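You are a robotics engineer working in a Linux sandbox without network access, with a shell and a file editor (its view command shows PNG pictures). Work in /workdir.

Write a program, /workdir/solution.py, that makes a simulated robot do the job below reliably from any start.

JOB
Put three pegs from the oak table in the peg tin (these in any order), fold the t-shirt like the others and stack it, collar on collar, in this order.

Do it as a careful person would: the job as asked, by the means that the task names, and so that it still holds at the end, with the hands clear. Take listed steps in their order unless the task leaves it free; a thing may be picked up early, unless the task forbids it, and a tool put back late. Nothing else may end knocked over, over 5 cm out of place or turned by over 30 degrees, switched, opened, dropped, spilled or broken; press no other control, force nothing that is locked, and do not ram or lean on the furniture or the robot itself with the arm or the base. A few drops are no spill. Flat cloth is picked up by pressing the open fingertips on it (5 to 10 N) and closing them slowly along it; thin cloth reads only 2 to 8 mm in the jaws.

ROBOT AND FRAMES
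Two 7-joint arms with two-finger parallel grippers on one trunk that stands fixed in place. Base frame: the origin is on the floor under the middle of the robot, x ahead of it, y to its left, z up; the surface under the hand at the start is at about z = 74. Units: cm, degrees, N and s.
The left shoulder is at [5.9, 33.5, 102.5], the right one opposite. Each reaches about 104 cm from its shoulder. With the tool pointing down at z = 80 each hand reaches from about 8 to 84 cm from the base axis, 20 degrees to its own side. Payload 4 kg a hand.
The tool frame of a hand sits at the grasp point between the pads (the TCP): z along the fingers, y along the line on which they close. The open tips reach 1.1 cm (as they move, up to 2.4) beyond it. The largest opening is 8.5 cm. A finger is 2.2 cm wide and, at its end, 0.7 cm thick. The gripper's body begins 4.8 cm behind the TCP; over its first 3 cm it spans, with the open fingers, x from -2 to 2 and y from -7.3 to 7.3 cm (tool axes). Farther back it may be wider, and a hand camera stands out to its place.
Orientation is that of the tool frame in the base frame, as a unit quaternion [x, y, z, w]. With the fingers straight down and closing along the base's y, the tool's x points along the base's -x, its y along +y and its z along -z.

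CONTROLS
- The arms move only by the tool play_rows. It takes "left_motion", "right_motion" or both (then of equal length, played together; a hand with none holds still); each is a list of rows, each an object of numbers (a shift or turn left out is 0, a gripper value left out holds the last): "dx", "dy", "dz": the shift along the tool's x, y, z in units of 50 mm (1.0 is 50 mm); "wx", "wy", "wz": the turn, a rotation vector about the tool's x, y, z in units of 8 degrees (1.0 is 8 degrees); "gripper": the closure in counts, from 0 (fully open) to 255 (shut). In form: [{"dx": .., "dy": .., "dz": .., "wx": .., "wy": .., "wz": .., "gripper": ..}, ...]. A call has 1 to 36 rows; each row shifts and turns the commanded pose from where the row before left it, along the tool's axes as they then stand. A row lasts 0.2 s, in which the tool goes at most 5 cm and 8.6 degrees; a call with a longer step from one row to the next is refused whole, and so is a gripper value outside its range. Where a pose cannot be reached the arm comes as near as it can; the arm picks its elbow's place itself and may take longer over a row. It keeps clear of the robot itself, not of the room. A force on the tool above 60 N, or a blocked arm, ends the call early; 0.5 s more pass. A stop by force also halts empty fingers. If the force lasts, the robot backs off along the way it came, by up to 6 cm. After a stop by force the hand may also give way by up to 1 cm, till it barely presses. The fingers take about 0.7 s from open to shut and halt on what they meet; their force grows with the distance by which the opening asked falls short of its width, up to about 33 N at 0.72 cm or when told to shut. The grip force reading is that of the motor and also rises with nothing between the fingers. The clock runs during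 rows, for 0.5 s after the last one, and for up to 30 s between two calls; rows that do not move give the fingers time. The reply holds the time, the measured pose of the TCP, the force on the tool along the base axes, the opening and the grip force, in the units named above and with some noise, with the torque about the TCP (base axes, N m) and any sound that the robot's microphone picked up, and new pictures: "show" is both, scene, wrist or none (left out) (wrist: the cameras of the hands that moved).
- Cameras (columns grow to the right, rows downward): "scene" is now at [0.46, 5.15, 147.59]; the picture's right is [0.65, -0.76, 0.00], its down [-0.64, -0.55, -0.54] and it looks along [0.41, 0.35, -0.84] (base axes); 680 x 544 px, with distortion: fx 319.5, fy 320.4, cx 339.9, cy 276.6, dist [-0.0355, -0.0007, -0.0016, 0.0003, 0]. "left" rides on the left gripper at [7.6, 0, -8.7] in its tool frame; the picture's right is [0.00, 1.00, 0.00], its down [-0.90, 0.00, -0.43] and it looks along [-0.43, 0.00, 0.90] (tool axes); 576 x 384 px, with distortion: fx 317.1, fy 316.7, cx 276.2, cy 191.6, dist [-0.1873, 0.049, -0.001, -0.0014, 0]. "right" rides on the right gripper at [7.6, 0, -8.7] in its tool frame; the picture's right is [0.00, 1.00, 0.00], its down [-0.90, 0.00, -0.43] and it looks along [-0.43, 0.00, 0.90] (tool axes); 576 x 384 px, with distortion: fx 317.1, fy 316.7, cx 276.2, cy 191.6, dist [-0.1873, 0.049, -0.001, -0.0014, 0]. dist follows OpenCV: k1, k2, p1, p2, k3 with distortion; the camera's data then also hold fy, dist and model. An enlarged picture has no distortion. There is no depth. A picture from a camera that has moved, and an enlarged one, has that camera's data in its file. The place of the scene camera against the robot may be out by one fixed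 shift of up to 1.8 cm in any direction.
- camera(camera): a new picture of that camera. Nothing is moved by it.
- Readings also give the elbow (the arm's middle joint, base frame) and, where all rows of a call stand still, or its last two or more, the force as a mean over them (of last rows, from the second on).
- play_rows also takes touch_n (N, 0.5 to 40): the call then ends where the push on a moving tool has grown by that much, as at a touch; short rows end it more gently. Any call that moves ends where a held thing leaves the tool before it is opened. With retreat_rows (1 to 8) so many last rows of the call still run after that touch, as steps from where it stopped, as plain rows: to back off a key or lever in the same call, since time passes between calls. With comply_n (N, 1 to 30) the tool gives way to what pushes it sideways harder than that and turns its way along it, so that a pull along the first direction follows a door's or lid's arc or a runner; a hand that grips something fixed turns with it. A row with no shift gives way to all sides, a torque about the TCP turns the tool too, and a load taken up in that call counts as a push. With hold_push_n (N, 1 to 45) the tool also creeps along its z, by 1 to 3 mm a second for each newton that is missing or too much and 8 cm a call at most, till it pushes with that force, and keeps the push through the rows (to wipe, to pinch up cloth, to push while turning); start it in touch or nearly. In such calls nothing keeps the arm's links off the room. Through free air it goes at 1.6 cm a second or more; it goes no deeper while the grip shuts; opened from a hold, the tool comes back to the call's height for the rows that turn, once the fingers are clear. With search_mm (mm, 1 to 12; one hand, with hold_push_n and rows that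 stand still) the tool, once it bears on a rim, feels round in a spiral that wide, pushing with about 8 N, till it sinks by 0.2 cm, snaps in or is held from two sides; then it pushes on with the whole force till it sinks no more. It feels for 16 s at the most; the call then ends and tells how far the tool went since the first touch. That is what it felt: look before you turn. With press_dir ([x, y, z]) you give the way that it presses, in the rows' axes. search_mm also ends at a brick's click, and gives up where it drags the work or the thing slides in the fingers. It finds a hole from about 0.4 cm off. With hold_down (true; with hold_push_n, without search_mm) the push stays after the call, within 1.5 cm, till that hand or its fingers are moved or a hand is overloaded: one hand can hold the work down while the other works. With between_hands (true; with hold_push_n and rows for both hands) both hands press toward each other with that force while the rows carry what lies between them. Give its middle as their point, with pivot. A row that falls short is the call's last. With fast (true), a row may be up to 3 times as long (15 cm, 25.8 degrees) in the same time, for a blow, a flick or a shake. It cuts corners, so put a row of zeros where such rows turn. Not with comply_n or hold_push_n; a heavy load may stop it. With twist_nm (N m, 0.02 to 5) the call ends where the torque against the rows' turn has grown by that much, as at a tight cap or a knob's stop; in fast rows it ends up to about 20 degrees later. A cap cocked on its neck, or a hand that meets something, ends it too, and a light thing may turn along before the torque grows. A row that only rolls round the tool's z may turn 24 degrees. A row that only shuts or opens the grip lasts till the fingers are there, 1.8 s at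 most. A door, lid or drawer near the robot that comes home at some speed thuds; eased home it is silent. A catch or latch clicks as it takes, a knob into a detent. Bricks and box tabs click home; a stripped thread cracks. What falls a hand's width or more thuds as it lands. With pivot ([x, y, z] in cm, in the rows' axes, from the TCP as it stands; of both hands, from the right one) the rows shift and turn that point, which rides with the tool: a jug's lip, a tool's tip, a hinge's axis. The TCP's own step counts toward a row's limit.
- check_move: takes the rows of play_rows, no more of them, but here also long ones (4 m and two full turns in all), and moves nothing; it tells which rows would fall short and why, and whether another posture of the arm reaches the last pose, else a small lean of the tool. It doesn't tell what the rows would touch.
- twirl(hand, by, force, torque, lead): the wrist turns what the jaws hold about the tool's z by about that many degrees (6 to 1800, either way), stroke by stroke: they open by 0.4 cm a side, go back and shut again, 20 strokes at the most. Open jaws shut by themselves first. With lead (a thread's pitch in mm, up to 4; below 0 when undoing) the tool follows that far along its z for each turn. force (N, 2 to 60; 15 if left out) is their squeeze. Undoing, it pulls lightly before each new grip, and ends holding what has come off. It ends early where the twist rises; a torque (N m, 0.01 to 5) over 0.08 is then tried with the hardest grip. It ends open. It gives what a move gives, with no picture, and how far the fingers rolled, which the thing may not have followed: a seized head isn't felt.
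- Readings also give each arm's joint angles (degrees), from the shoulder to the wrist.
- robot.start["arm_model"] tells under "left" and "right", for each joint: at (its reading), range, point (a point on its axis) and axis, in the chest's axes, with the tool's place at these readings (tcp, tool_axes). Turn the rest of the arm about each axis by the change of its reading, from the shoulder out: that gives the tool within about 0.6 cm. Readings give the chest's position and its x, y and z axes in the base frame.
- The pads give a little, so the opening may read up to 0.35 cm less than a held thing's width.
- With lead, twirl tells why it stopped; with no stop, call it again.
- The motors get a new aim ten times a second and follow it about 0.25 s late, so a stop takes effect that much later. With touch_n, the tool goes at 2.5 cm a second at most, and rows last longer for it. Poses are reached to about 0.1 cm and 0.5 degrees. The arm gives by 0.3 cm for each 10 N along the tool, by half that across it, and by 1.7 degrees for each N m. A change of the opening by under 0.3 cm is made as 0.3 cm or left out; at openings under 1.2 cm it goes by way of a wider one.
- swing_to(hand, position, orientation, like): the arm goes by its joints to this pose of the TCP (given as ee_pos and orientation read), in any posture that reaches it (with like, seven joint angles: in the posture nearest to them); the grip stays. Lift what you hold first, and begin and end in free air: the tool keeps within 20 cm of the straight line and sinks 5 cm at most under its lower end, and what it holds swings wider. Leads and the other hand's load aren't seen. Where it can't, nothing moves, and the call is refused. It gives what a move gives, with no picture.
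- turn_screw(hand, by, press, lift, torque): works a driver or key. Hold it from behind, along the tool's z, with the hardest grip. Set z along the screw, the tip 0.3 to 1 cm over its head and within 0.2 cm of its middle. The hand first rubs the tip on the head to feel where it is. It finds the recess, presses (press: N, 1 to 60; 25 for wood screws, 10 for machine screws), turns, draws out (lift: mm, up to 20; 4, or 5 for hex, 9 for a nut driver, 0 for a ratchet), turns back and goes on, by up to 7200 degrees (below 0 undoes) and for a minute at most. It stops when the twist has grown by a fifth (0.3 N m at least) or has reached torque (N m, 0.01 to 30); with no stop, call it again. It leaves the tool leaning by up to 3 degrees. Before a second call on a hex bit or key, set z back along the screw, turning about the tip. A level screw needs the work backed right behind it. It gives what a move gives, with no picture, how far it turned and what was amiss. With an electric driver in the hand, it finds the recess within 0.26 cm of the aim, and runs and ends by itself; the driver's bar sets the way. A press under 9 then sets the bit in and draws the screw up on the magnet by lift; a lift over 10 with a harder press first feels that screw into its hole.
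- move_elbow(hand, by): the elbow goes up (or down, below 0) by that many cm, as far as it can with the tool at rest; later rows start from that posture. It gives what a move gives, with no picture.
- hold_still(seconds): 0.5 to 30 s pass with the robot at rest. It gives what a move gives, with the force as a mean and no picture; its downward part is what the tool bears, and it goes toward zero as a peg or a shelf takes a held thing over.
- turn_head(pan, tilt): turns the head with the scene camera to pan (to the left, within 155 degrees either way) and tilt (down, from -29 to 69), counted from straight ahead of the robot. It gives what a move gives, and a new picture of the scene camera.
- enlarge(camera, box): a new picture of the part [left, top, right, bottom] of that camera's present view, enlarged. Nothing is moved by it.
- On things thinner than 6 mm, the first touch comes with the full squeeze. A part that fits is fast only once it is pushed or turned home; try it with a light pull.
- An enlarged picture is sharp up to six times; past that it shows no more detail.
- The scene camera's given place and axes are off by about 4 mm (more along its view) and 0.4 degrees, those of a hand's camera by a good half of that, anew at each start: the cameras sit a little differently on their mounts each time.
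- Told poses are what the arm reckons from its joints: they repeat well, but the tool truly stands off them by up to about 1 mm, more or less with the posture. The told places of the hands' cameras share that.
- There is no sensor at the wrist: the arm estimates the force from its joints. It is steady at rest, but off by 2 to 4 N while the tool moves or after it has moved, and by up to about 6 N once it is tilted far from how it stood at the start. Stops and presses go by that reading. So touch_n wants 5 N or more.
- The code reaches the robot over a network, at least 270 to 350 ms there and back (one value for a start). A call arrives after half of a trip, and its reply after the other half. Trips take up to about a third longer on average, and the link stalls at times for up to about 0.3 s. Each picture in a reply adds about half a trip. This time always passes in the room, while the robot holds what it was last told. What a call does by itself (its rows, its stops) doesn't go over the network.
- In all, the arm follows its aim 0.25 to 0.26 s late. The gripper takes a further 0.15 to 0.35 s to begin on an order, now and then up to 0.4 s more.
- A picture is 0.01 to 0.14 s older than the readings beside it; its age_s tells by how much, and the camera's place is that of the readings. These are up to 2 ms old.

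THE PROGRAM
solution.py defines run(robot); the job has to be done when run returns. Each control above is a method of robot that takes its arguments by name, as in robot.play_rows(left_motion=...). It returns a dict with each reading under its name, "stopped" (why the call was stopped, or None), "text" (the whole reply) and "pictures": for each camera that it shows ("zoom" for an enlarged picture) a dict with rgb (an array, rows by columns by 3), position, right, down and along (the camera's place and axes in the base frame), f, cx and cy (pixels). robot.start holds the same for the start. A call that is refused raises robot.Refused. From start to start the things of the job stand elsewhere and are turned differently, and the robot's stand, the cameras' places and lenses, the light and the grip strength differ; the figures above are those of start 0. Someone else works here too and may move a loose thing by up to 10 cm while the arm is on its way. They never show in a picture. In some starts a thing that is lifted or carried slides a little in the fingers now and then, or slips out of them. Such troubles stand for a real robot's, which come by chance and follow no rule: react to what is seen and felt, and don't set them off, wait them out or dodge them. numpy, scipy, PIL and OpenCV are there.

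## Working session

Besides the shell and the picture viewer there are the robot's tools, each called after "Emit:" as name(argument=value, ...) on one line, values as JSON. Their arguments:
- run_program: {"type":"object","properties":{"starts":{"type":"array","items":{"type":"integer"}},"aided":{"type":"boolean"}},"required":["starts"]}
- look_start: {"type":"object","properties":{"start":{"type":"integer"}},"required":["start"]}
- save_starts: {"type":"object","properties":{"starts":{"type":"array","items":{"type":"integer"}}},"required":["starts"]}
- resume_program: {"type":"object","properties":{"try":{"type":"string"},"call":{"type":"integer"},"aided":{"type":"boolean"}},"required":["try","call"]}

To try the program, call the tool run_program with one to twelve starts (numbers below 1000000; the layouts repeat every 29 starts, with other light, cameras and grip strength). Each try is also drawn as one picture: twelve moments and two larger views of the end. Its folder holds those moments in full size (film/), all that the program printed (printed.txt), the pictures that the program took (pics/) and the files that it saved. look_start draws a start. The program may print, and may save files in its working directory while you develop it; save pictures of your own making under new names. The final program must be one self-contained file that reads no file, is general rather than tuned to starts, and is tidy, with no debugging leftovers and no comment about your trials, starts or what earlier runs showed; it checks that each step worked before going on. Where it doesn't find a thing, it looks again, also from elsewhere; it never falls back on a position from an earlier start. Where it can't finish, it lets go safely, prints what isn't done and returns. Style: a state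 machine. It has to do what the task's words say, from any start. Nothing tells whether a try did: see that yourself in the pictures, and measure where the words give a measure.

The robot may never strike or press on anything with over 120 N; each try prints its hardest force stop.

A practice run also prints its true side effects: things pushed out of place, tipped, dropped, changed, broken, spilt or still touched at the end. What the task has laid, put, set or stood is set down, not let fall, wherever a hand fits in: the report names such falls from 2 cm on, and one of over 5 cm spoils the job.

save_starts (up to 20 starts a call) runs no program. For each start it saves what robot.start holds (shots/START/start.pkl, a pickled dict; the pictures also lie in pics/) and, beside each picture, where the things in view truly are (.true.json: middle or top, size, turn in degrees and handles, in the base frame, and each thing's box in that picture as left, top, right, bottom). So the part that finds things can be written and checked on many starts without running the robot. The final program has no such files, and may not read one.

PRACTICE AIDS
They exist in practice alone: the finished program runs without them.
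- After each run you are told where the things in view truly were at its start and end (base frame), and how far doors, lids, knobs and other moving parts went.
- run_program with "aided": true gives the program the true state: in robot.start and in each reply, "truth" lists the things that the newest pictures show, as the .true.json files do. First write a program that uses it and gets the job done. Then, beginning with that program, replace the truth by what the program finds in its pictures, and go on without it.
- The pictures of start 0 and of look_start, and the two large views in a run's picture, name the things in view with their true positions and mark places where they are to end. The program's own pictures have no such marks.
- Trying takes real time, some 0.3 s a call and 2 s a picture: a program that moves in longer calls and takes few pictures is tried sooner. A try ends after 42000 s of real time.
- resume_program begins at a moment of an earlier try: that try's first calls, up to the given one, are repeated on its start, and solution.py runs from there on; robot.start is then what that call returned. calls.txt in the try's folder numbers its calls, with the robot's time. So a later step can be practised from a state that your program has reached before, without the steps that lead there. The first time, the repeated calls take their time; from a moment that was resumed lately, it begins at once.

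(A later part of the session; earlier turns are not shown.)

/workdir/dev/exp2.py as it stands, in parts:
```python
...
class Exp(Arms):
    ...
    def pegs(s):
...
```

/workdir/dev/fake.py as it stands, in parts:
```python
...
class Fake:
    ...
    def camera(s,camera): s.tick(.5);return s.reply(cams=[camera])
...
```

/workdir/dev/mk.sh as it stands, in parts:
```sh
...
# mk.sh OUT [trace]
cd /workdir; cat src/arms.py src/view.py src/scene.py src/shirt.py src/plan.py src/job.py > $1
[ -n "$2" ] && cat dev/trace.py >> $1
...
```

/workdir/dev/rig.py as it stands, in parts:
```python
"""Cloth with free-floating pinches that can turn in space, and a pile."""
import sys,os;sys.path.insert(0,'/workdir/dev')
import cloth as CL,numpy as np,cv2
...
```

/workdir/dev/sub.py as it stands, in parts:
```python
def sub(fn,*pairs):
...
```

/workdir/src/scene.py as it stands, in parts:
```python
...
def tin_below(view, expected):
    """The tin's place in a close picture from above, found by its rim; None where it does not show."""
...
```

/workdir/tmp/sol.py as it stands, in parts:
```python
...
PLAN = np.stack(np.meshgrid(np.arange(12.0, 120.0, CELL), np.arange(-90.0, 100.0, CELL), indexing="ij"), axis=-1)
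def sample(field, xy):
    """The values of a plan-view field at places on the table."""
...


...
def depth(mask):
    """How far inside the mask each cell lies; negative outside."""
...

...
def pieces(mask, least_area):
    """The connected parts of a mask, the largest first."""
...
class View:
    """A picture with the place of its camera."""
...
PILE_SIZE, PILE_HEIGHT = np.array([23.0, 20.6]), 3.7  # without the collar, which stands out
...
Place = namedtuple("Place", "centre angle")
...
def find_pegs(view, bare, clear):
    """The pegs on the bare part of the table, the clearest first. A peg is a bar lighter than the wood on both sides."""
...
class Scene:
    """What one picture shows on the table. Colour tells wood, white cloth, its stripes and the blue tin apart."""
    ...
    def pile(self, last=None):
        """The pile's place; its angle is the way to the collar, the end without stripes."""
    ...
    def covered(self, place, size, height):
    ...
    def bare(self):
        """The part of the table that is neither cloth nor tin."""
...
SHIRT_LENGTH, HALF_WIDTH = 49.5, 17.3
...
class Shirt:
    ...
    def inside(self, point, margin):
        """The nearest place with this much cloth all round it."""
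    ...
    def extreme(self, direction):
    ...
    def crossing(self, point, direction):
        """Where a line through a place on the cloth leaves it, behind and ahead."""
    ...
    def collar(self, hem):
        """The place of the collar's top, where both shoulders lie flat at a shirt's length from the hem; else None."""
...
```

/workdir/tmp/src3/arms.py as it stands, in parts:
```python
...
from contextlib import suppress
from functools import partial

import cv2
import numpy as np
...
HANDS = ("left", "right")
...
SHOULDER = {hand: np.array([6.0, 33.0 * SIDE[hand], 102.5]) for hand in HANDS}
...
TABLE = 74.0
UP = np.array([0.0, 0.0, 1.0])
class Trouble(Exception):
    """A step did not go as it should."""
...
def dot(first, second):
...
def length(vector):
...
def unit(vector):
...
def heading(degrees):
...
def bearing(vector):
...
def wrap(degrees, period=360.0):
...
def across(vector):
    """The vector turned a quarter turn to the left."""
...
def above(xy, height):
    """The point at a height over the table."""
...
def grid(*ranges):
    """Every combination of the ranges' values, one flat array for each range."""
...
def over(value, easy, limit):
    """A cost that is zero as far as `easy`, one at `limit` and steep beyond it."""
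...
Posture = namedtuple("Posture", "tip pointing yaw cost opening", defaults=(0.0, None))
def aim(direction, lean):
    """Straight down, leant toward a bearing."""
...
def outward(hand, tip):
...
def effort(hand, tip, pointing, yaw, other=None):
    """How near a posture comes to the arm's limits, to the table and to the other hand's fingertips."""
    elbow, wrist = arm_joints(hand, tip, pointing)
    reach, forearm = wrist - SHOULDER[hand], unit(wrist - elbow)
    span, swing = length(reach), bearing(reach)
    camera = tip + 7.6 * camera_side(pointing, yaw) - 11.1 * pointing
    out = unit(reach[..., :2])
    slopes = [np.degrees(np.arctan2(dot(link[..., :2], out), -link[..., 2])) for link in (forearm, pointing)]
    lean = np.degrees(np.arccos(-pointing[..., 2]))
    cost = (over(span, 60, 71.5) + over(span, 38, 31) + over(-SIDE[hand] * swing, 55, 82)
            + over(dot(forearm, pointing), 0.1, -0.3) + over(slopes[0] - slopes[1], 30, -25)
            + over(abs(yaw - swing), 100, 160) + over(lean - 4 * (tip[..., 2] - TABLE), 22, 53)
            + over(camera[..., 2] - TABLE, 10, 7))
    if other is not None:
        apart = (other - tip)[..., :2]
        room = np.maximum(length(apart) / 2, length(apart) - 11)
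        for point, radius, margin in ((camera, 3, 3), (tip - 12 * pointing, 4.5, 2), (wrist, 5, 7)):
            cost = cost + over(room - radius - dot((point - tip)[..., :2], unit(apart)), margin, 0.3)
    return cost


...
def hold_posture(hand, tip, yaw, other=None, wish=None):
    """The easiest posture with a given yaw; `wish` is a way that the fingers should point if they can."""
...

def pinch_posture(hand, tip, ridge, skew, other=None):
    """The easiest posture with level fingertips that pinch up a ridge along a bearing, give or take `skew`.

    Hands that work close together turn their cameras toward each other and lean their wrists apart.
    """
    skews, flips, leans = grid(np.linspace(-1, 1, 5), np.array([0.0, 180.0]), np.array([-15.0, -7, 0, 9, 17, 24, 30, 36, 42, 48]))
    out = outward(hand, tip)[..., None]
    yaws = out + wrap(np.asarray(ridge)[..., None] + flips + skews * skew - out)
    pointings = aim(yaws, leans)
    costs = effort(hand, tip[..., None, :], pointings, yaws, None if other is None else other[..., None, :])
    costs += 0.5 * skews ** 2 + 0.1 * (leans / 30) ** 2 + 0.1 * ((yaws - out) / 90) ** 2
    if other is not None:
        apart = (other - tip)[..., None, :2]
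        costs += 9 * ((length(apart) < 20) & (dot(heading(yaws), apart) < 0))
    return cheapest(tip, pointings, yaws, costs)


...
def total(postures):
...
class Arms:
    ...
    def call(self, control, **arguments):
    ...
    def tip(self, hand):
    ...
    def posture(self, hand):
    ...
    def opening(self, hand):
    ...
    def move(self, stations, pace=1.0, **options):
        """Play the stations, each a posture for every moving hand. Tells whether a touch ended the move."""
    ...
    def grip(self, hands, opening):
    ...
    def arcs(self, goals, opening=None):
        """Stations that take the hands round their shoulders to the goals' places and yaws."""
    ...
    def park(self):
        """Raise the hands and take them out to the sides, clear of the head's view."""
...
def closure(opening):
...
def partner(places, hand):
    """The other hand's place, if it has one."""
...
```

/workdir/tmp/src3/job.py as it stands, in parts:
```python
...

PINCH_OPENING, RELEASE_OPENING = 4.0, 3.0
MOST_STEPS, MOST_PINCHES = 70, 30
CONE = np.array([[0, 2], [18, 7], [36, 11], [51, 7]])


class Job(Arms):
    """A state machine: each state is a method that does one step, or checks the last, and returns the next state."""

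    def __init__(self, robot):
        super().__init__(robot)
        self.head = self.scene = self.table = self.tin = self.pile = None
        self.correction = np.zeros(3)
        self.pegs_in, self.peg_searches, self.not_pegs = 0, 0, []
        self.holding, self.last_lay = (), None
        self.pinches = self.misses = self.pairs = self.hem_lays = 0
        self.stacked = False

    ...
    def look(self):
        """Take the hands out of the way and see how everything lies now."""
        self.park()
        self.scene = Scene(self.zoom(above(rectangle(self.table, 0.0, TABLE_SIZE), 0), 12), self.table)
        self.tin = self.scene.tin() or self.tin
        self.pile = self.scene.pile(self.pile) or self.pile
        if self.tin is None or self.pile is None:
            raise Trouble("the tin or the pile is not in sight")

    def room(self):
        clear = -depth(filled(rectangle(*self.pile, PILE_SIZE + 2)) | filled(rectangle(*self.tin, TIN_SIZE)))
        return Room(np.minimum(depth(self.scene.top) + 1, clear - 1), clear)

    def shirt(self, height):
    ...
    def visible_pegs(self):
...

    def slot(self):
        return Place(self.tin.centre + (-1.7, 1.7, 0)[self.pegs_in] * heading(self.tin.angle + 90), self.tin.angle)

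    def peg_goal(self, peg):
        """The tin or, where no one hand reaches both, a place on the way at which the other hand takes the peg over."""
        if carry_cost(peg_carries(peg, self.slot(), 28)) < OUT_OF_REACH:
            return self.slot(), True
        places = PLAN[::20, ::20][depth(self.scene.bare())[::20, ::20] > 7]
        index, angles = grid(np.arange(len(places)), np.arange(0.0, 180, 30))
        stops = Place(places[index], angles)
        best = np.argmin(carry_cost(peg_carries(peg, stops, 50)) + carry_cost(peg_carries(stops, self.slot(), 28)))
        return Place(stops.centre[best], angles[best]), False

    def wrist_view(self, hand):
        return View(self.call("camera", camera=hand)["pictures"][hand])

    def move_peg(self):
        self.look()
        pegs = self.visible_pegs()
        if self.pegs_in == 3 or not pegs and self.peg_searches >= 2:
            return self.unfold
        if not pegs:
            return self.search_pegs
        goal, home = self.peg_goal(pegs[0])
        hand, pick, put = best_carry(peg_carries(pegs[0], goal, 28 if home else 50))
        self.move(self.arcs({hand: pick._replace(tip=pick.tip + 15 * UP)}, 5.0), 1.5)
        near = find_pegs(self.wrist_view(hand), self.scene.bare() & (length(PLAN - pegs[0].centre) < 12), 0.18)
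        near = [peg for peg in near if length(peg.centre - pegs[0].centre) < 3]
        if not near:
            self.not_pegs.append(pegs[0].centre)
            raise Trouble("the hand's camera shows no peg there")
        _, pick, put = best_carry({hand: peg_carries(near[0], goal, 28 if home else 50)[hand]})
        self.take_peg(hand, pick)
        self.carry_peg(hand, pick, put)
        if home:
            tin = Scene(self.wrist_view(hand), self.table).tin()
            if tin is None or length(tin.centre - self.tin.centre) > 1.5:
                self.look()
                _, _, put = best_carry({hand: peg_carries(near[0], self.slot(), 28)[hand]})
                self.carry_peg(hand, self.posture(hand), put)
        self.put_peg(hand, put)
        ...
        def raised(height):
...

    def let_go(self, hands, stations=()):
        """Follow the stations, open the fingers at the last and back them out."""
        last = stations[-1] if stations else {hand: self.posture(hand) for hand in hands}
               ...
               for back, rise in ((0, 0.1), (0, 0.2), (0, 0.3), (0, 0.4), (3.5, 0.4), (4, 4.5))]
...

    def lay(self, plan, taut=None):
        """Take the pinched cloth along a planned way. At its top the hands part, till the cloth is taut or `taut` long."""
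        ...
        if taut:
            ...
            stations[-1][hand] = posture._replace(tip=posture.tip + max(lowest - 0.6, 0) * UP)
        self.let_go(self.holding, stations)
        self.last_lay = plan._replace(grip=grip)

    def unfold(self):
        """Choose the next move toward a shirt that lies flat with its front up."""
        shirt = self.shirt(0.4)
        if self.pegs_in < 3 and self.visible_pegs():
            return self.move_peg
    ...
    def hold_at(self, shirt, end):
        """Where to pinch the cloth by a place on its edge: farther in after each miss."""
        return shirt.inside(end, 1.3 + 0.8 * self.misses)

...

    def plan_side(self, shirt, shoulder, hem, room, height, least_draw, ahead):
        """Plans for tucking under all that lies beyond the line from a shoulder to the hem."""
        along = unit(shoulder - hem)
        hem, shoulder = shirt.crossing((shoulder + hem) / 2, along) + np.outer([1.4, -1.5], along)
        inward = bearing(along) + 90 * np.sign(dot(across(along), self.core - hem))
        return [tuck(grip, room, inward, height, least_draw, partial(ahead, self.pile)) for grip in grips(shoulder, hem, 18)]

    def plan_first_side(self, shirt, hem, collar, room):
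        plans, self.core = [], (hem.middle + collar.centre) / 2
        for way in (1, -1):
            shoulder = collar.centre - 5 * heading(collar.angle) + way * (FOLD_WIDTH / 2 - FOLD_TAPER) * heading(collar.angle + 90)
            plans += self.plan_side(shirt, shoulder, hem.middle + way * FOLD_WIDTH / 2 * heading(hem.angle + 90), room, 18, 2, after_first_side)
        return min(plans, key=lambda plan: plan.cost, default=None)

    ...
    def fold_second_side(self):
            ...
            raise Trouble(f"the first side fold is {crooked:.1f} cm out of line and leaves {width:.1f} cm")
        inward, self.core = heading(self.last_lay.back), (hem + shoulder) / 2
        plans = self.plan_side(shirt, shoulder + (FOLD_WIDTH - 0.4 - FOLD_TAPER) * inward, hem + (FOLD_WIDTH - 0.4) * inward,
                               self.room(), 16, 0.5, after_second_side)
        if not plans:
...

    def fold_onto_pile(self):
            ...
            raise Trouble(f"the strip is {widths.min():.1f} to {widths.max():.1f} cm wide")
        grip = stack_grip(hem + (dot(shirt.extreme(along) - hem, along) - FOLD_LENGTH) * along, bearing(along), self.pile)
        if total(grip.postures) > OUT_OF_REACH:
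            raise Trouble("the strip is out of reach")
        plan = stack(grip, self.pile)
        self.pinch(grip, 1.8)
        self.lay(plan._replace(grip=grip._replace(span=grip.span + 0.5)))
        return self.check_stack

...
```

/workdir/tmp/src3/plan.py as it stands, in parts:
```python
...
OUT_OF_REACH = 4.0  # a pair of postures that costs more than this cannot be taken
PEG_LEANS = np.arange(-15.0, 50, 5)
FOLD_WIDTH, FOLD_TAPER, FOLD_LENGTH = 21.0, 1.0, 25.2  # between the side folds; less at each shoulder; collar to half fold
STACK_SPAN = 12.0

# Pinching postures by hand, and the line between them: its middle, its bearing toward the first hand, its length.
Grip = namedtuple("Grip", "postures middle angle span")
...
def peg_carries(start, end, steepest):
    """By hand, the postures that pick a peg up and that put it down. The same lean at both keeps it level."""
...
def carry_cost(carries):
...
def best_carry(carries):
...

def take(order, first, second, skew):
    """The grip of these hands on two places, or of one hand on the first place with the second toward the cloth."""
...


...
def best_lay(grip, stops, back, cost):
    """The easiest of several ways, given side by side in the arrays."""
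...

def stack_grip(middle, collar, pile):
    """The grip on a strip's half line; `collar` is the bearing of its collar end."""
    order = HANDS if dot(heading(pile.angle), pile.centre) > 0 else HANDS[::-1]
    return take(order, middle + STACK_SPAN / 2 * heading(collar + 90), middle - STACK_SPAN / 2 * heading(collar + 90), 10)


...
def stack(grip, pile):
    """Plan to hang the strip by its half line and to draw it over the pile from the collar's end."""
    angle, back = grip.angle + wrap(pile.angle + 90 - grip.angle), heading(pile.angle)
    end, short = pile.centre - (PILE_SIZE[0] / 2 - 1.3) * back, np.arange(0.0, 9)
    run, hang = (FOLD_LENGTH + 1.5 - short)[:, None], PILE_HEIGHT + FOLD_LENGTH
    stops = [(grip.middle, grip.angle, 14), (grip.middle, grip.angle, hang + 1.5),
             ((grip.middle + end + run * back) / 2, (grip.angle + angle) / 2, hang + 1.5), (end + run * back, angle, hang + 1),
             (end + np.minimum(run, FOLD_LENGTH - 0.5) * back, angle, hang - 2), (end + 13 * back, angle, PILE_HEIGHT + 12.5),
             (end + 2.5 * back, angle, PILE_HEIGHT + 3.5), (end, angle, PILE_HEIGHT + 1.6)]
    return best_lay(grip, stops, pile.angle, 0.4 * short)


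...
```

```bash
cd /workdir; cat > tmp/e.py <<'E'
import sys;sys.path.insert(0,'/workdir/dev')
from sub import sub
sub('src/arms.py',('''def pinch_posture(hand, tip, ridge, skew, other=None):
    """The easiest posture with level fingertips that pinch up a ridge along a bearing, give or take `skew`.

    Hands that work close together turn their cameras toward each other and lean their wrists apart.
    """
    skews, flips, leans = grid(np.linspace(-1, 1, 5), np.array([0.0, 180.0]), np.array([-15.0, -7, 0, 9, 17, 24, 30, 36, 42, 48]))
''','''def pinch_posture(hand, tip, ridge, skew, other=None, steep=80, flips=(0.0, 180.0)):
    """The easiest posture with level fingertips that pinch up a ridge along a bearing, give or take `skew`.

    A lean of `steep` costs one; `flips` are the ends of the ridge that the camera may face.
    """
    skews, flips, leans = grid(np.linspace(-1, 1, 5), np.array(flips), np.array([-22.0, -15, -7, 0, 9, 17, 24, 30, 36, 42, 48]))
'''),('''0.1 * (leans / 30) ** 2 + 0.1 * ((yaws - out) / 90) ** 2
    if other is not None:
        apart = (other - tip)[..., None, :2]
        costs += 9 * ((length(apart) < 20) & (dot(heading(yaws), apart) < 0))
''','''(leans / steep) ** 2 + 0.1 * ((yaws - out) / 90) ** 2
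'''),('over(camera[..., 2] - TABLE, 10, 7)','over(camera[..., 2] - TABLE, 9, 6)'))
sub('src/plan.py',('''FOLD_WIDTH, FOLD_TAPER, FOLD_LENGTH = 21.0, 1.0, 25.2  # between the side folds; less at each shoulder; collar to half fold
STACK_SPAN = 12.0
''','''FOLD_WIDTH, FOLD_TAPER = 20.4, 1.0  # between the side folds, and how much less at each shoulder
STACK_INSET = 3.6  # from the strip's edges to the pinches that take the side flaps with them
'''),('''def stack_grip(middle, collar, pile):
    """The grip on a strip's half line; `collar` is the bearing of its collar end."""
    order = HANDS if dot(heading(pile.angle), pile.centre) > 0 else HANDS[::-1]
    return take(order, middle + STACK_SPAN / 2 * heading(collar + 90), middle - STACK_SPAN / 2 * heading(collar + 90), 10)
''','''def stack_grip(middle, collar, pile, width=FOLD_WIDTH, flips=((0.0, 180.0),) * 2):
    """A grip on a strip's half line, as upright as can be; `collar` is the bearing of its collar end."""
    order, span = HANDS if dot(heading(pile.angle), pile.centre) > 0 else HANDS[::-1], width - 2 * STACK_INSET
    tips = {hand: above(middle + way * span / 2 * heading(collar + 90), 0) for hand, way in zip(order, (1, -1))}
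    postures = {hand: pinch_posture(hand, tips[hand], collar + 90, 8, partner(tips, hand), 22, flip) for hand, flip in zip(order, flips)}
    return Grip(postures, middle, collar + 90, span)
'''),('''    end, short = pile.centre - (PILE_SIZE[0] / 2 - 1.3) * back, np.arange(0.0, 9)
    run, hang = (FOLD_LENGTH + 1.5 - short)[:, None], PILE_HEIGHT + FOLD_LENGTH
    stops = [(grip.middle, grip.angle, 14), (grip.middle, grip.angle, hang + 1.5),
             ((grip.middle + end + run * back) / 2, (grip.angle + angle) / 2, hang + 1.5), (end + run * back, angle, hang + 1),
             (end + np.minimum(run, FOLD_LENGTH - 0.5) * back, angle, hang - 2), (end + 13 * back, angle, PILE_HEIGHT + 12.5),
             (end + 2.5 * back, angle, PILE_HEIGHT + 3.5), (end, angle, PILE_HEIGHT + 1.6)]
    return best_lay(grip, stops, pile.angle, 0.4 * short)
''','''    end, short = pile.centre - (PILE_SIZE[0] / 2 - 1.3) * back, np.arange(0.0, 6)
    run, hang = (25.5 - short)[:, None], PILE_HEIGHT + SHIRT_LENGTH / 2
    stops = [(grip.middle, grip.angle, 14), (grip.middle, grip.angle, hang + 1.5),
             ((grip.middle + end + run * back) / 2, (grip.angle + angle) / 2, hang + 1.5), (end + run * back, angle, hang + 0.5),
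             (end + np.minimum(run, 23.5) * back, angle, hang - 3), (end + 13 * back, angle, PILE_HEIGHT + 12),
             (end + 2.5 * back, angle, PILE_HEIGHT + 3.5), (end, angle, PILE_HEIGHT + 1.8)]
    return best_lay(grip, stops, pile.angle, 0.4 * short)
'''),('''def take(order, first''','''def peg_way(hand, start, end, bare, heights):
    """Stations that carry a peg low and, where there is room, over bare wood, so that a slip does no harm.

    `bare` tells how far each place is from the cloth and the table's edges; `heights` how high the peg must be there.
    """
    first, last, shares = start.tip[:2], end.tip[:2], np.linspace(0, 1, 17)[:, None, None]
    vias = np.concatenate([PLAN[::16, ::16][bare[::16, ::16] > 3], [(first + last) / 2]])
    ways = np.concatenate([first + (vias - first) * shares[:-1], vias + (last - vias) * shares])
    steps, yaws = length(np.diff(ways, axis=0)), np.linspace(start.yaw, end.yaw, len(ways))
    risks = np.clip(8 - sample(bare, ways), 0, 12) / 2 + 3 * np.maximum(40 - length(ways - SHOULDER[hand][:2]), 0) / 10
    way = ways[:, (steps * (1 + risks[1:])).sum(axis=0).argmin()]
    tips, lean = above(way, ndimage.maximum_filter1d(sample(heights, way), 7)), np.degrees(np.arcsin(dot(end.pointing[:2], heading(end.yaw))))
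    return [{hand: hold_posture(hand, tip, yaw, wish=aim(yaw, lean))} for tip, yaw in zip(tips[:-1:4], yaws[:-1:4])] + [{hand: end._replace(tip=tips[-1])}]


def take(order, first'''))
s=open('src/job.py').read()
a=s.index('    def slot(self):');b=s.index('    def let_go(self')
s=s[:a]+'''    def slot(self):
        return Place(self.tin.centre + (-2.1, 2.1, 0)[self.pegs_in] * heading(self.tin.angle + 90), self.tin.angle)

    def peg_goal(self, peg):
        """The tin or, where no one hand reaches both, a place on the way at which the other hand takes the peg over."""
        if carry_cost(peg_carries(peg, self.slot(), 28)) < OUT_OF_REACH:
            return self.slot(), True
        places = PLAN[::20, ::20][depth(self.scene.bare())[::20, ::20] > 7]
        index, angles = grid(np.arange(len(places)), np.arange(0.0, 180, 30))
        stops = Place(places[index], angles)
        best = np.argmin(carry_cost(peg_carries(peg, stops, 50)) + carry_cost(peg_carries(stops, self.slot(), 28)))
        return Place(stops.centre[best], angles[best]), False

    def wrist_view(self, hand):
        return View(self.call("camera", camera=hand)["pictures"][hand])

    def pegs_below(self, hand, place):
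        """The pegs that a hand's camera shows near a place."""
        view = self.wrist_view(hand)
        return find_pegs(view, (self.scene.bare() | Scene(view, self.table).bare()) & (length(PLAN - place) < 14), 0.18)

    def move_peg(self):
        self.look()
        pegs, self.hidden_pegs = self.hidden_pegs + self.visible_pegs(), []
        if self.pegs_in == 3 or not pegs and self.peg_searches >= 2:
            return self.unfold
        if not pegs:
            return self.search_pegs
        goal, home = self.peg_goal(pegs[0])
        hand, pick, put = best_carry(peg_carries(pegs[0], goal, 28 if home else 50))
        self.move(self.arcs({hand: pick._replace(tip=pick.tip + 15 * UP)}, 5.0), 1.5)
        near = [peg for peg in self.pegs_below(hand, pegs[0].centre) if length(peg.centre - pegs[0].centre) < 3]
        if not near:
            self.not_pegs.append(pegs[0].centre)
            raise Trouble("the hand's camera shows no peg there")
        _, pick, put = best_carry({hand: peg_carries(near[0], goal, 28 if home else 50)[hand]})
        there = self.way(hand, pick, put)
        self.take_peg(hand, pick)
        try:
            self.move(there)
            self.put_peg(hand, self.over_tin(hand, put) if home else put)
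        except Trouble:
            if self.opening(hand) > 0.7:
                self.move(self.way(hand, self.posture(hand), pick))
                self.put_peg(hand, pick)
            raise
        self.pegs_in += home
        return self.move_peg

    def way(self, hand, start, end):
        cloth = np.any([np.zeros_like(self.scene.top), *pieces(self.scene.white, 60)], axis=0)
        heap = cloth & ~self.scene.covered(self.pile, PILE_SIZE + 4, PILE_HEIGHT)
        heights = np.maximum(np.interp(depth(heap), [-7, -3, 3], [5.5, 9, 16]), 8.5 * (depth(cloth | self.scene.tin_mask) > -8))
        return peg_way(hand, start, end, np.minimum(depth(self.scene.top) + 1, -depth(cloth)), heights)

    def take_peg(self, hand, pick):
        down = pick._replace(tip=pick.tip + 1.1 * length(pick.pointing[:2]) * UP)
        self.move([{hand: down._replace(tip=down.tip + rise * UP)} for rise in (7, 2.5)])
        if self.move([{hand: down}], 0.2, touch_n=12) and self.tip(hand)[2] > down.tip[2] + 0.6:
            raise Trouble("a finger came down on something")
        self.grip([hand], 0)
        if not 0.7 < self.opening(hand) < 2.3:
            self.let_go([hand])
            raise Trouble("the jaws missed the peg")

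    def over_tin(self, hand, put):
        """The posture over the peg's place in the tin, as the hand's camera finds it."""
        for _ in range(3):
            before, tin = self.slot(), tin_below(self.wrist_view(hand), self.tin)
            if tin is None:
                break
            self.note_tin(tin)
            yaw = put.yaw + self.tin.angle - before.angle
            put = Posture(above(self.slot().centre, 0), Rotation.from_euler("z", yaw - put.yaw, degrees=True).apply(put.pointing), yaw)
            if length(self.slot().centre - before.centre) < 2.5:
                return put
            self.move([{hand: put._replace(tip=above(put.tip, 9))}])
        raise Trouble("the tin is not under the hand")

    def put_peg(self, hand, put):
        self.move([{hand: put._replace(tip=above(put.tip, height))} for height in (7.5, 6)])
        self.move([{hand: put._replace(tip=above(put.tip, -0.2))}], 0.15, touch_n=7)
        if self.opening(hand) < 0.7 or self.tip(hand)[2] > TABLE + 4.2:
            raise Trouble("the peg did not come down in its place")
        self.grip([hand], 2.6)
        self.move([{hand: put._replace(tip=above(put.tip, 8))}])

    def search_pegs(self):
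        """Look with a hand's camera at the places that the heap, the pile and the tin hide from the head."""
        self.peg_searches += 1
        for thing in [*pieces(self.scene.white, 100), self.scene.tin_mask]:
            for place in sorted(PLAN[thing], key=length)[-1:]:
                postures = {hand: hold_posture(hand, above(place, 20), outward(hand, place)) for hand in HANDS}
                hand = min(HANDS, key=lambda name: postures[name].cost)
                self.park()
                self.move(self.arcs({hand: postures[hand]}, 8.5), 1.5)
                self.hidden_pegs = self.pegs_below(hand, place)[:1]
                if self.hidden_pegs:
                    self.peg_searches -= 1
                    return self.move_peg
        return self.move_peg

    # ---- cloth

    def pinch(self, grip, thickness, least=TWO_LAYERS, tries=1):
        """Take the cloth at a grip's places. A hand whose jaws then read less than `least` tries again."""
        self.pinches += 1
        self.move(self.arcs({hand: p._replace(tip=p.tip + 15 * UP) for hand, p in grip.postures.items()}, PINCH_OPENING), 1.5)
        self.move([raised(grip.postures, 6), raised(grip.postures, thickness)])
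        weak = grip.postures
        for _ in range(tries):
            self.press_and_shut(weak)
            weak = {hand: posture for hand, posture in weak.items() if self.opening(hand) < least}
            if not weak:
                self.holding, self.misses, self.last_lay = tuple(grip.postures), 0, None
                return
            self.grip(weak, PINCH_OPENING)
            self.move([raised(weak, thickness)])
        self.let_go(tuple(grip.postures))
        self.misses += 1
        raise Trouble("a pinch took too little cloth")

    def press_and_shut(self, postures):
        """Press the open fingertips on the cloth and close them slowly along it."""
        free = {hand: self.now[hand + "_contact_force"][2] for hand in postures}
        self.move([raised(postures, 0)], 0.15)
        for _ in range(2):
            lacks = {hand: PUSH - (self.now[hand + "_contact_force"][2] - free[hand]) for hand in postures}
            if all(-9 < lack < 3.5 for lack in lacks.values()):
                break
            self.call("play_rows", **{hand + "_motion": [{"dz": lack / ARM_STIFFNESS / 5}] for hand, lack in lacks.items()})
        closing = [{"gripper": closure(PINCH_OPENING * share), "dx": way * 0.002} for share, way in ((0.75, 1), (0.5, -1), (0.25, 1), (0, 0))]
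        self.call("play_rows", **{hand + "_motion": closing for hand in postures})

'''+s[b:]
open('src/job.py','w').write(s)
sub('src/job.py',('''PINCH_OPENING, RELEASE_OPENING = 4.0, 3.0
''','''PINCH_OPENING, RELEASE_OPENING = 4.0, 3.0
TWO_LAYERS, FOUR_LAYERS = 0.2, 0.52  # the least that the jaws read with so many layers of the cloth in them
PUSH, ARM_STIFFNESS = 7.0, 33.0
'''),('self.pegs_in, self.peg_searches, self.not_pegs = 0, 0, []','self.pegs_in, self.peg_searches, self.not_pegs, self.hidden_pegs = 0, 0, [], []'),
('''        self.tin = self.scene.tin() or self.tin
''','''        self.note_tin(self.scene.tin())
'''),('''    def room(self):''','''    def note_tin(self, tin):
        """Keep the tin's new place, with its ends named as before."""
        if tin is not None:
            self.tin = tin if self.tin is None else Place(tin.centre, self.tin.angle + wrap(tin.angle - self.tin.angle, 180))

    def room(self):'''),
('shirt.inside(end, 1.3 + 0.8 * self.misses)','shirt.inside(end, 1.9 + 0.7 * self.misses)'),
('''    def plan_side(self, shirt, shoulder, hem, room, height, least_draw, ahead):
        """Plans for tucking under all that lies beyond the line from a shoulder to the hem."""
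        along = unit(shoulder - hem)
        hem, shoulder = shirt.crossing((shoulder + hem) / 2, along) + np.outer([1.4, -1.5], along)
        inward = bearing(along) + 90 * np.sign(dot(across(along), self.core - hem))
''','''    def plan_side(self, shirt, shoulder, hem, core, room, height, least_draw, ahead):
        """Plans for tucking under all that lies beyond the line from a shoulder to the hem, as seen from `core`."""
        along = unit(shoulder - hem)
        hem, shoulder = shirt.crossing((shoulder + hem) / 2, along) + np.outer(np.array([1.9, -2.3]) * (1 + 0.3 * self.misses), along)
        inward = bearing(along) + 90 * np.sign(dot(across(along), core - hem))
'''),('plans, self.core = [], (hem.middle + collar.centre) / 2','plans = []'),
('''            plans += self.plan_side(shirt, shoulder, hem.middle + way * FOLD_WIDTH / 2 * heading(hem.angle + 90), room, 18, 2, after_first_side)
''','''            plans += self.plan_side(shirt, shoulder, hem.middle + way * FOLD_WIDTH / 2 * heading(hem.angle + 90), collar.centre,
                                    room, 18, 2, after_first_side)
'''),('''        inward, self.core = heading(self.last_lay.back), (hem + shoulder) / 2
''','''        inward = heading(self.last_lay.back)
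'''),('''hem + (FOLD_WIDTH - 0.4) * inward,
                               self.room()''','''hem + (FOLD_WIDTH - 0.4) * inward,
                               hem, self.room()'''),
('''        grip = stack_grip(hem + (dot(shirt.extreme(along) - hem, along) - FOLD_LENGTH) * along, bearing(along), self.pile)
        if total(grip.postures) > OUT_OF_REACH:
            raise Trouble("the strip is out of reach")
        plan = stack(grip, self.pile)
        self.pinch(grip, 1.8)
        self.lay(plan._replace(grip=grip._replace(span=grip.span + 0.5)))
''','''        ends = shirt.crossing((hem + shoulder) / 2, along)[0], shirt.extreme(along)
        sides = shirt.crossing(hem + dot(np.mean(ends, axis=0) - hem, along) * along, across(along))
        options = [stack_grip(sides.mean(axis=0), bearing(along), self.pile, length(sides[1] - sides[0]), flips)
                   for flips in product(([0.0], [180.0]), repeat=2)]
        plan = min((stack(grip, self.pile) for grip in options), key=lambda plan: plan.cost)
        if total(plan.grip.postures) > 2 * OUT_OF_REACH:
            raise Trouble("the strip is out of reach")
        self.pinch(plan.grip, 2.2, FOUR_LAYERS, 4)
        self.lay(plan._replace(grip=plan.grip._replace(span=plan.grip.span + 0.2)))
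'''),('''class Job(Arms):''','''def raised(postures, height):
    """The postures drawn back till the lowest corners of the fingertips are at a height."""
    return {hand: p._replace(tip=p.tip + p.pointing * (height + 1.1 * length(p.pointing[:2])) / p.pointing[2]) for hand, p in postures.items()}


class Job(Arms):'''),
('''        self.let_go(self.holding, stations)
        self.last_lay''','''        try:
            self.let_go(self.holding, stations)
        except Trouble:
            if max(length(self.tip(hand) - posture.tip) for hand, posture in stations[-1].items()) > 8:
                raise
            self.let_go(self.holding, stations[-1:])
        self.last_lay'''))
sub('src/arms.py',('from functools import partial\n','from functools import partial\nfrom itertools import product\n'))
E
python3 tmp/e.py; dev/mk.sh tmp/sol.py 1; cat dev/cam.py | head -70; cat dev/films.py
```

```text
"""Pictures for the offline stand-in."""
import numpy as np,cv2
import cloth as CL
from fake import rotv,ext
BOXT=np.array([[0,1,3],[0,3,2],[4,6,7],[4,7,5],[0,4,5],[0,5,1],[2,3,7],[2,7,6],[0,2,6],[0,6,4],[1,5,7],[1,7,3]],np.int32)
SG=np.array([[x,y,z] for x in(-1,1) for y in(-1,1) for z in(-1,1)],float)
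def slab(c,R,h,n=(1,1,1)):
    """Boxes, cut up so that distortion and clipping hold."""
    V=[];T=[];h=np.array(h,float);n=np.array(n)
    for i in np.ndindex(*n):
        T.append(BOXT+8*len(V));V.append(c+((SG+1+2*np.array(i))*h/n-h)@R.T)
    return np.vstack(V),np.vstack(T)
class Cam:
    def __init__(s,f,err=1.):
        r=f.rs;s.shift=r.randn(3);s.shift*=r.uniform(.5,2.2)/np.linalg.norm(s.shift)*err;s.tw={k:rotv(r.randn(3)*np.radians(a)/1.7*err) for k,a in(('scene',.4),('left',.25),('right',.25))}
        s.gain={k:np.exp(r.randn(3)*.04+r.randn()*.1) for k in s.tw};s.rays={}
    def told(s,f,k):
        b=f.base['pictures'][k];p={a:b[a] for a in('f','fy','cx','cy','dist')}
        if k=='scene':
            pan,t=np.radians(f.head);Z=rotv([0,0,pan]);p['position']=Z@[2.7,0,148];A=np.array([[0,-1,0],[-np.sin(t),0,-np.cos(t)],[np.cos(t),0,-np.sin(t)]])@Z.T
        else:
            a=f.arm[k];p['position']=a.p+a.R@[7.6,0,-8.7];A=np.array([[0,1,0],[-.902,0,-.4315],[-.4315,0,.902]])@a.R.T
        p['right'],p['down'],p['along']=A;return p,b['rgb'].shape[:2]
    def shoot(s,f,k,box=None):
        p,(H,W)=s.told(f,k)
        if box is not None:
            l,t,r,b=box;assert 0<=l<r<=W and 0<=t<b<=H,box;z=680/max(r-l,b-t);W,H=round((r-l)*z),round((b-t)*z)
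            p=dict(p,f=p['f']*z,cx=(p['cx']-l)*z,cy=(p['cy']-t)*z);del p['fy'],p['dist']
        K=np.array([[p['f'],0,p['cx']],[0,p.get('fy',p['f']),p['cy']],[0,0,1]]);D=np.array(p.get('dist',np.zeros(5)),float)
        px=np.stack(np.meshgrid(np.arange(W),np.arange(H)),-1).reshape(-1,2).astype(np.float32)
        if box is not None: xy=(px-K[:2,2])/p['f']
        else:
            if k not in s.rays: s.rays[k]=cv2.undistortPoints(px[:,None],K,D)[:,0]
            xy=s.rays[k]
        o=p['position']+(s.shift if k=='scene' else 0);A=np.array([p['right'],p['down'],p['along']])@s.tw[k].T
        d=(np.c_[xy,np.ones(len(xy))]@A).astype('f');dz=np.minimum(d[:,2],-1e-3)
        t=(74-o[2])/dz;x=o[0]+t*d[:,0];y=o[1]+t*d[:,1];tb=f.table;on=(x>tb[0])&(x<tb[1])&(y>tb[2])&(y<tb[3]);dark=(x<12)&(x>-30)&(abs(y)<48)
        col=np.where(on[:,None],np.array([148,98,60],'f')*(1+.04*np.sin(x*1.7+np.sin(y*.1)))[:,None],np.where(dark[:,None],np.array([55,55,60],'f'),np.array([140,78,36],'f')))
        Z=np.where(on,1/t,1e-4).astype('f');O=np.zeros((W*H,4),'f');ID=np.full(W*H,-1,np.int32)
        def draw(V,T,attr,base):
            L=(V-o)@A.T;z=L[:,2];u=L[:,:2]/np.maximum(z,1e-3)[:,None];r2=(u*u).sum(1);ok=(z>1)&(r2<3)
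            u=u*(1+D[0]*r2+D[1]*r2*r2)[:,None];Q=np.c_[u*K[[0,1],[0,1]]+K[:2,2],np.where(ok,1/np.maximum(z,1),-1)];Q[~ok,:2]=0
            CL.raster(CL.v4(Q),CL.v4(attr),np.ascontiguousarray(T,np.int32),len(T),Z,O,ID,W,H,base)
        def solid(c,R,h,colour,n=(1,1,1)):
            V,T=slab(np.array(c,float),R,h,n);draw(V,T,np.array(colour)*(1+.25*np.clip((V[:,2:]-V[:,2].max())/3,-1,0)),100000)
        R=rotv([0,0,np.radians(f.pile[1])]);V,T=slab(np.array([*f.pile[0],75.85]),R,(10.3,11.5,1.85),(2,2,1));l=(V-[*f.pile[0],77.7])@R;draw(V,T,np.c_[l[:,0],l[:,1]-12.9,1+.1*l[:,2]],50000)
        solid([*(np.array(f.pile[0])+R[:2,1]*11.8),76],R,(5.5,.8,1.7),(180,176,178))
        R=rotv([0,0,np.radians(f.tin[1])]);c=np.array([*f.tin[0],76.25])
        for a,h in(((7.4,0,0),(.1,5,2.25)),((-7.4,0,0),(.1,5,2.25)),((0,4.9,0),(7.5,.1,2.25)),((0,-4.9,0),(7.5,.1,2.25)),((0,0,-2.05),(7.5,5,.2))): solid(c+R@a,R,h,(28,62,135),(2,2,1))
        for q in f.pegs: solid(q['p'],q['R'],(4.85,.65,.7),(225,170,110))
        for h,a in f.arm.items():
            w=f.w[h]
            for y in(-1,1): solid(a.p+a.R@[0,y*(w/2+.35),ext(w)-2.5],a.R,(1.05,.35,2.5),(30,30,34),(1,1,3));solid(a.p+a.R@[0,y*(w*.33+2),-4],a.R,(1.6,1.3,1.5),(25,25,28),(2,2,2))
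            if k!=h:
                solid(a.p+a.R@[0,0,-10],a.R,(3.5,3.7,5),(25,25,28))
                for b in a.balls(w)[:25]: solid(b[:3],np.eye(3),[b[3]*.8]*3,(175,172,185))
        cl=f.c;N=cl.normals();draw(f.X(),cl.T,np.c_[cl.uv,.5+.5*abs(N@[.3,.3,.9])],0)
        m=(ID>=0)&(ID<100000);o_=O[m];front=(ID[m]<cl.nf)|(ID[m]>=50000)
        st=front&(o_[:,1]<-15.5-3*(ID[m]<50000))&(o_[:,1]>-44.4)&(abs(o_[:,0])<12.5)&((o_[:,1]+44.3)%2.44<1.)
        col[m]=np.where(st[:,None],(105,108,150),(186,180,182))*o_[:,2:3];col[ID>=100000]=O[ID>=100000,:3]
        im=cv2.GaussianBlur((col*s.gain[k]).reshape(H,W,3).astype('f'),(0,0),.8);n=np.empty_like(im);cv2.randn(n,(0,0,0),(2,2,2))
        return dict(p,rgb=np.clip(im+n,0,255).astype(np.uint8))
import cv2,numpy as np,sys
rows=[]
for s in sys.argv[1:]:
    im=cv2.imread(f'/workdir/tmp/dry{s}/film.png')
    if im is None: continue
    t=[im[r*220:(r+1)*220,c*280:(c+1)*280] for r in range(im.shape[0]//220) for c in range(6)]
    t=[cv2.resize(x[10:205,5:275],None,fx=.7,fy=.7,interpolation=cv2.INTER_AREA) for x in t if x.any()][:10]
    cv2.putText(t[0],s,(3,14),0,.5,(0,0,0),2)
    rows.append(np.hstack(t+[t[0]*0]*(10-len(t))))
cv2.imwrite('/workdir/tmp/a.png',np.vstack(rows))
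```

```bash
cd /workdir; ls; ls src dev runs; wc -l src/*.py dev/trace.py; cat dev/mk.sh
```

```text
__pycache__
dev
pics
runs
shots
solution.py
src
start0
tmp
dev:
arms_old.py
balls.npy
balls.py
balls2.py
balls_all.npy
cal.py
cam.py
cloth.py
dry.py
ends.py
exp2.py
fake.py
films.py
grid.py
jit.py
kin.py
lay.py
lg.sh
lib0.py
load.py
mk.sh
mont.py
pinches.py
rec1.py
rec2.py
rec3.py
rec4.py
rig.py
seq.py
short.py
sub.py
t_col.py
t_peg.py
t_scene.py
t_shirt.py
t_tip.py
tops.py
trace.py

runs:
003_start0
004_start20
005_start0
005_start1
005_start18
005_start2
005_start22
005_start23
005_start24
005_start26
005_start3
005_start5
005_start6
005_start9
006_start13
006_start14
006_start17
006_start19
006_start20
006_start7
007_start16
007_start17
007_start19
007_start20
007_start21
007_start7
008_start16
008_start17
008_start19
008_start20
008_start21
008_start7
009_start13
009_start16
009_start17
009_start19
009_start20
009_start7
010_start7
011_start19

src:
arms.py
job.py
plan.py
scene.py
shirt.py
view.py
  301 src/arms.py
  462 src/job.py
  216 src/plan.py
  163 src/scene.py
   84 src/shirt.py
  105 src/view.py
   51 dev/trace.py
 1382 total
#!/bin/bash
# mk.sh OUT [trace]
cd /workdir; cat src/arms.py src/view.py src/scene.py src/shirt.py src/plan.py src/job.py > $1
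[ -n "$2" ] && cat dev/trace.py >> $1
exit 0
```

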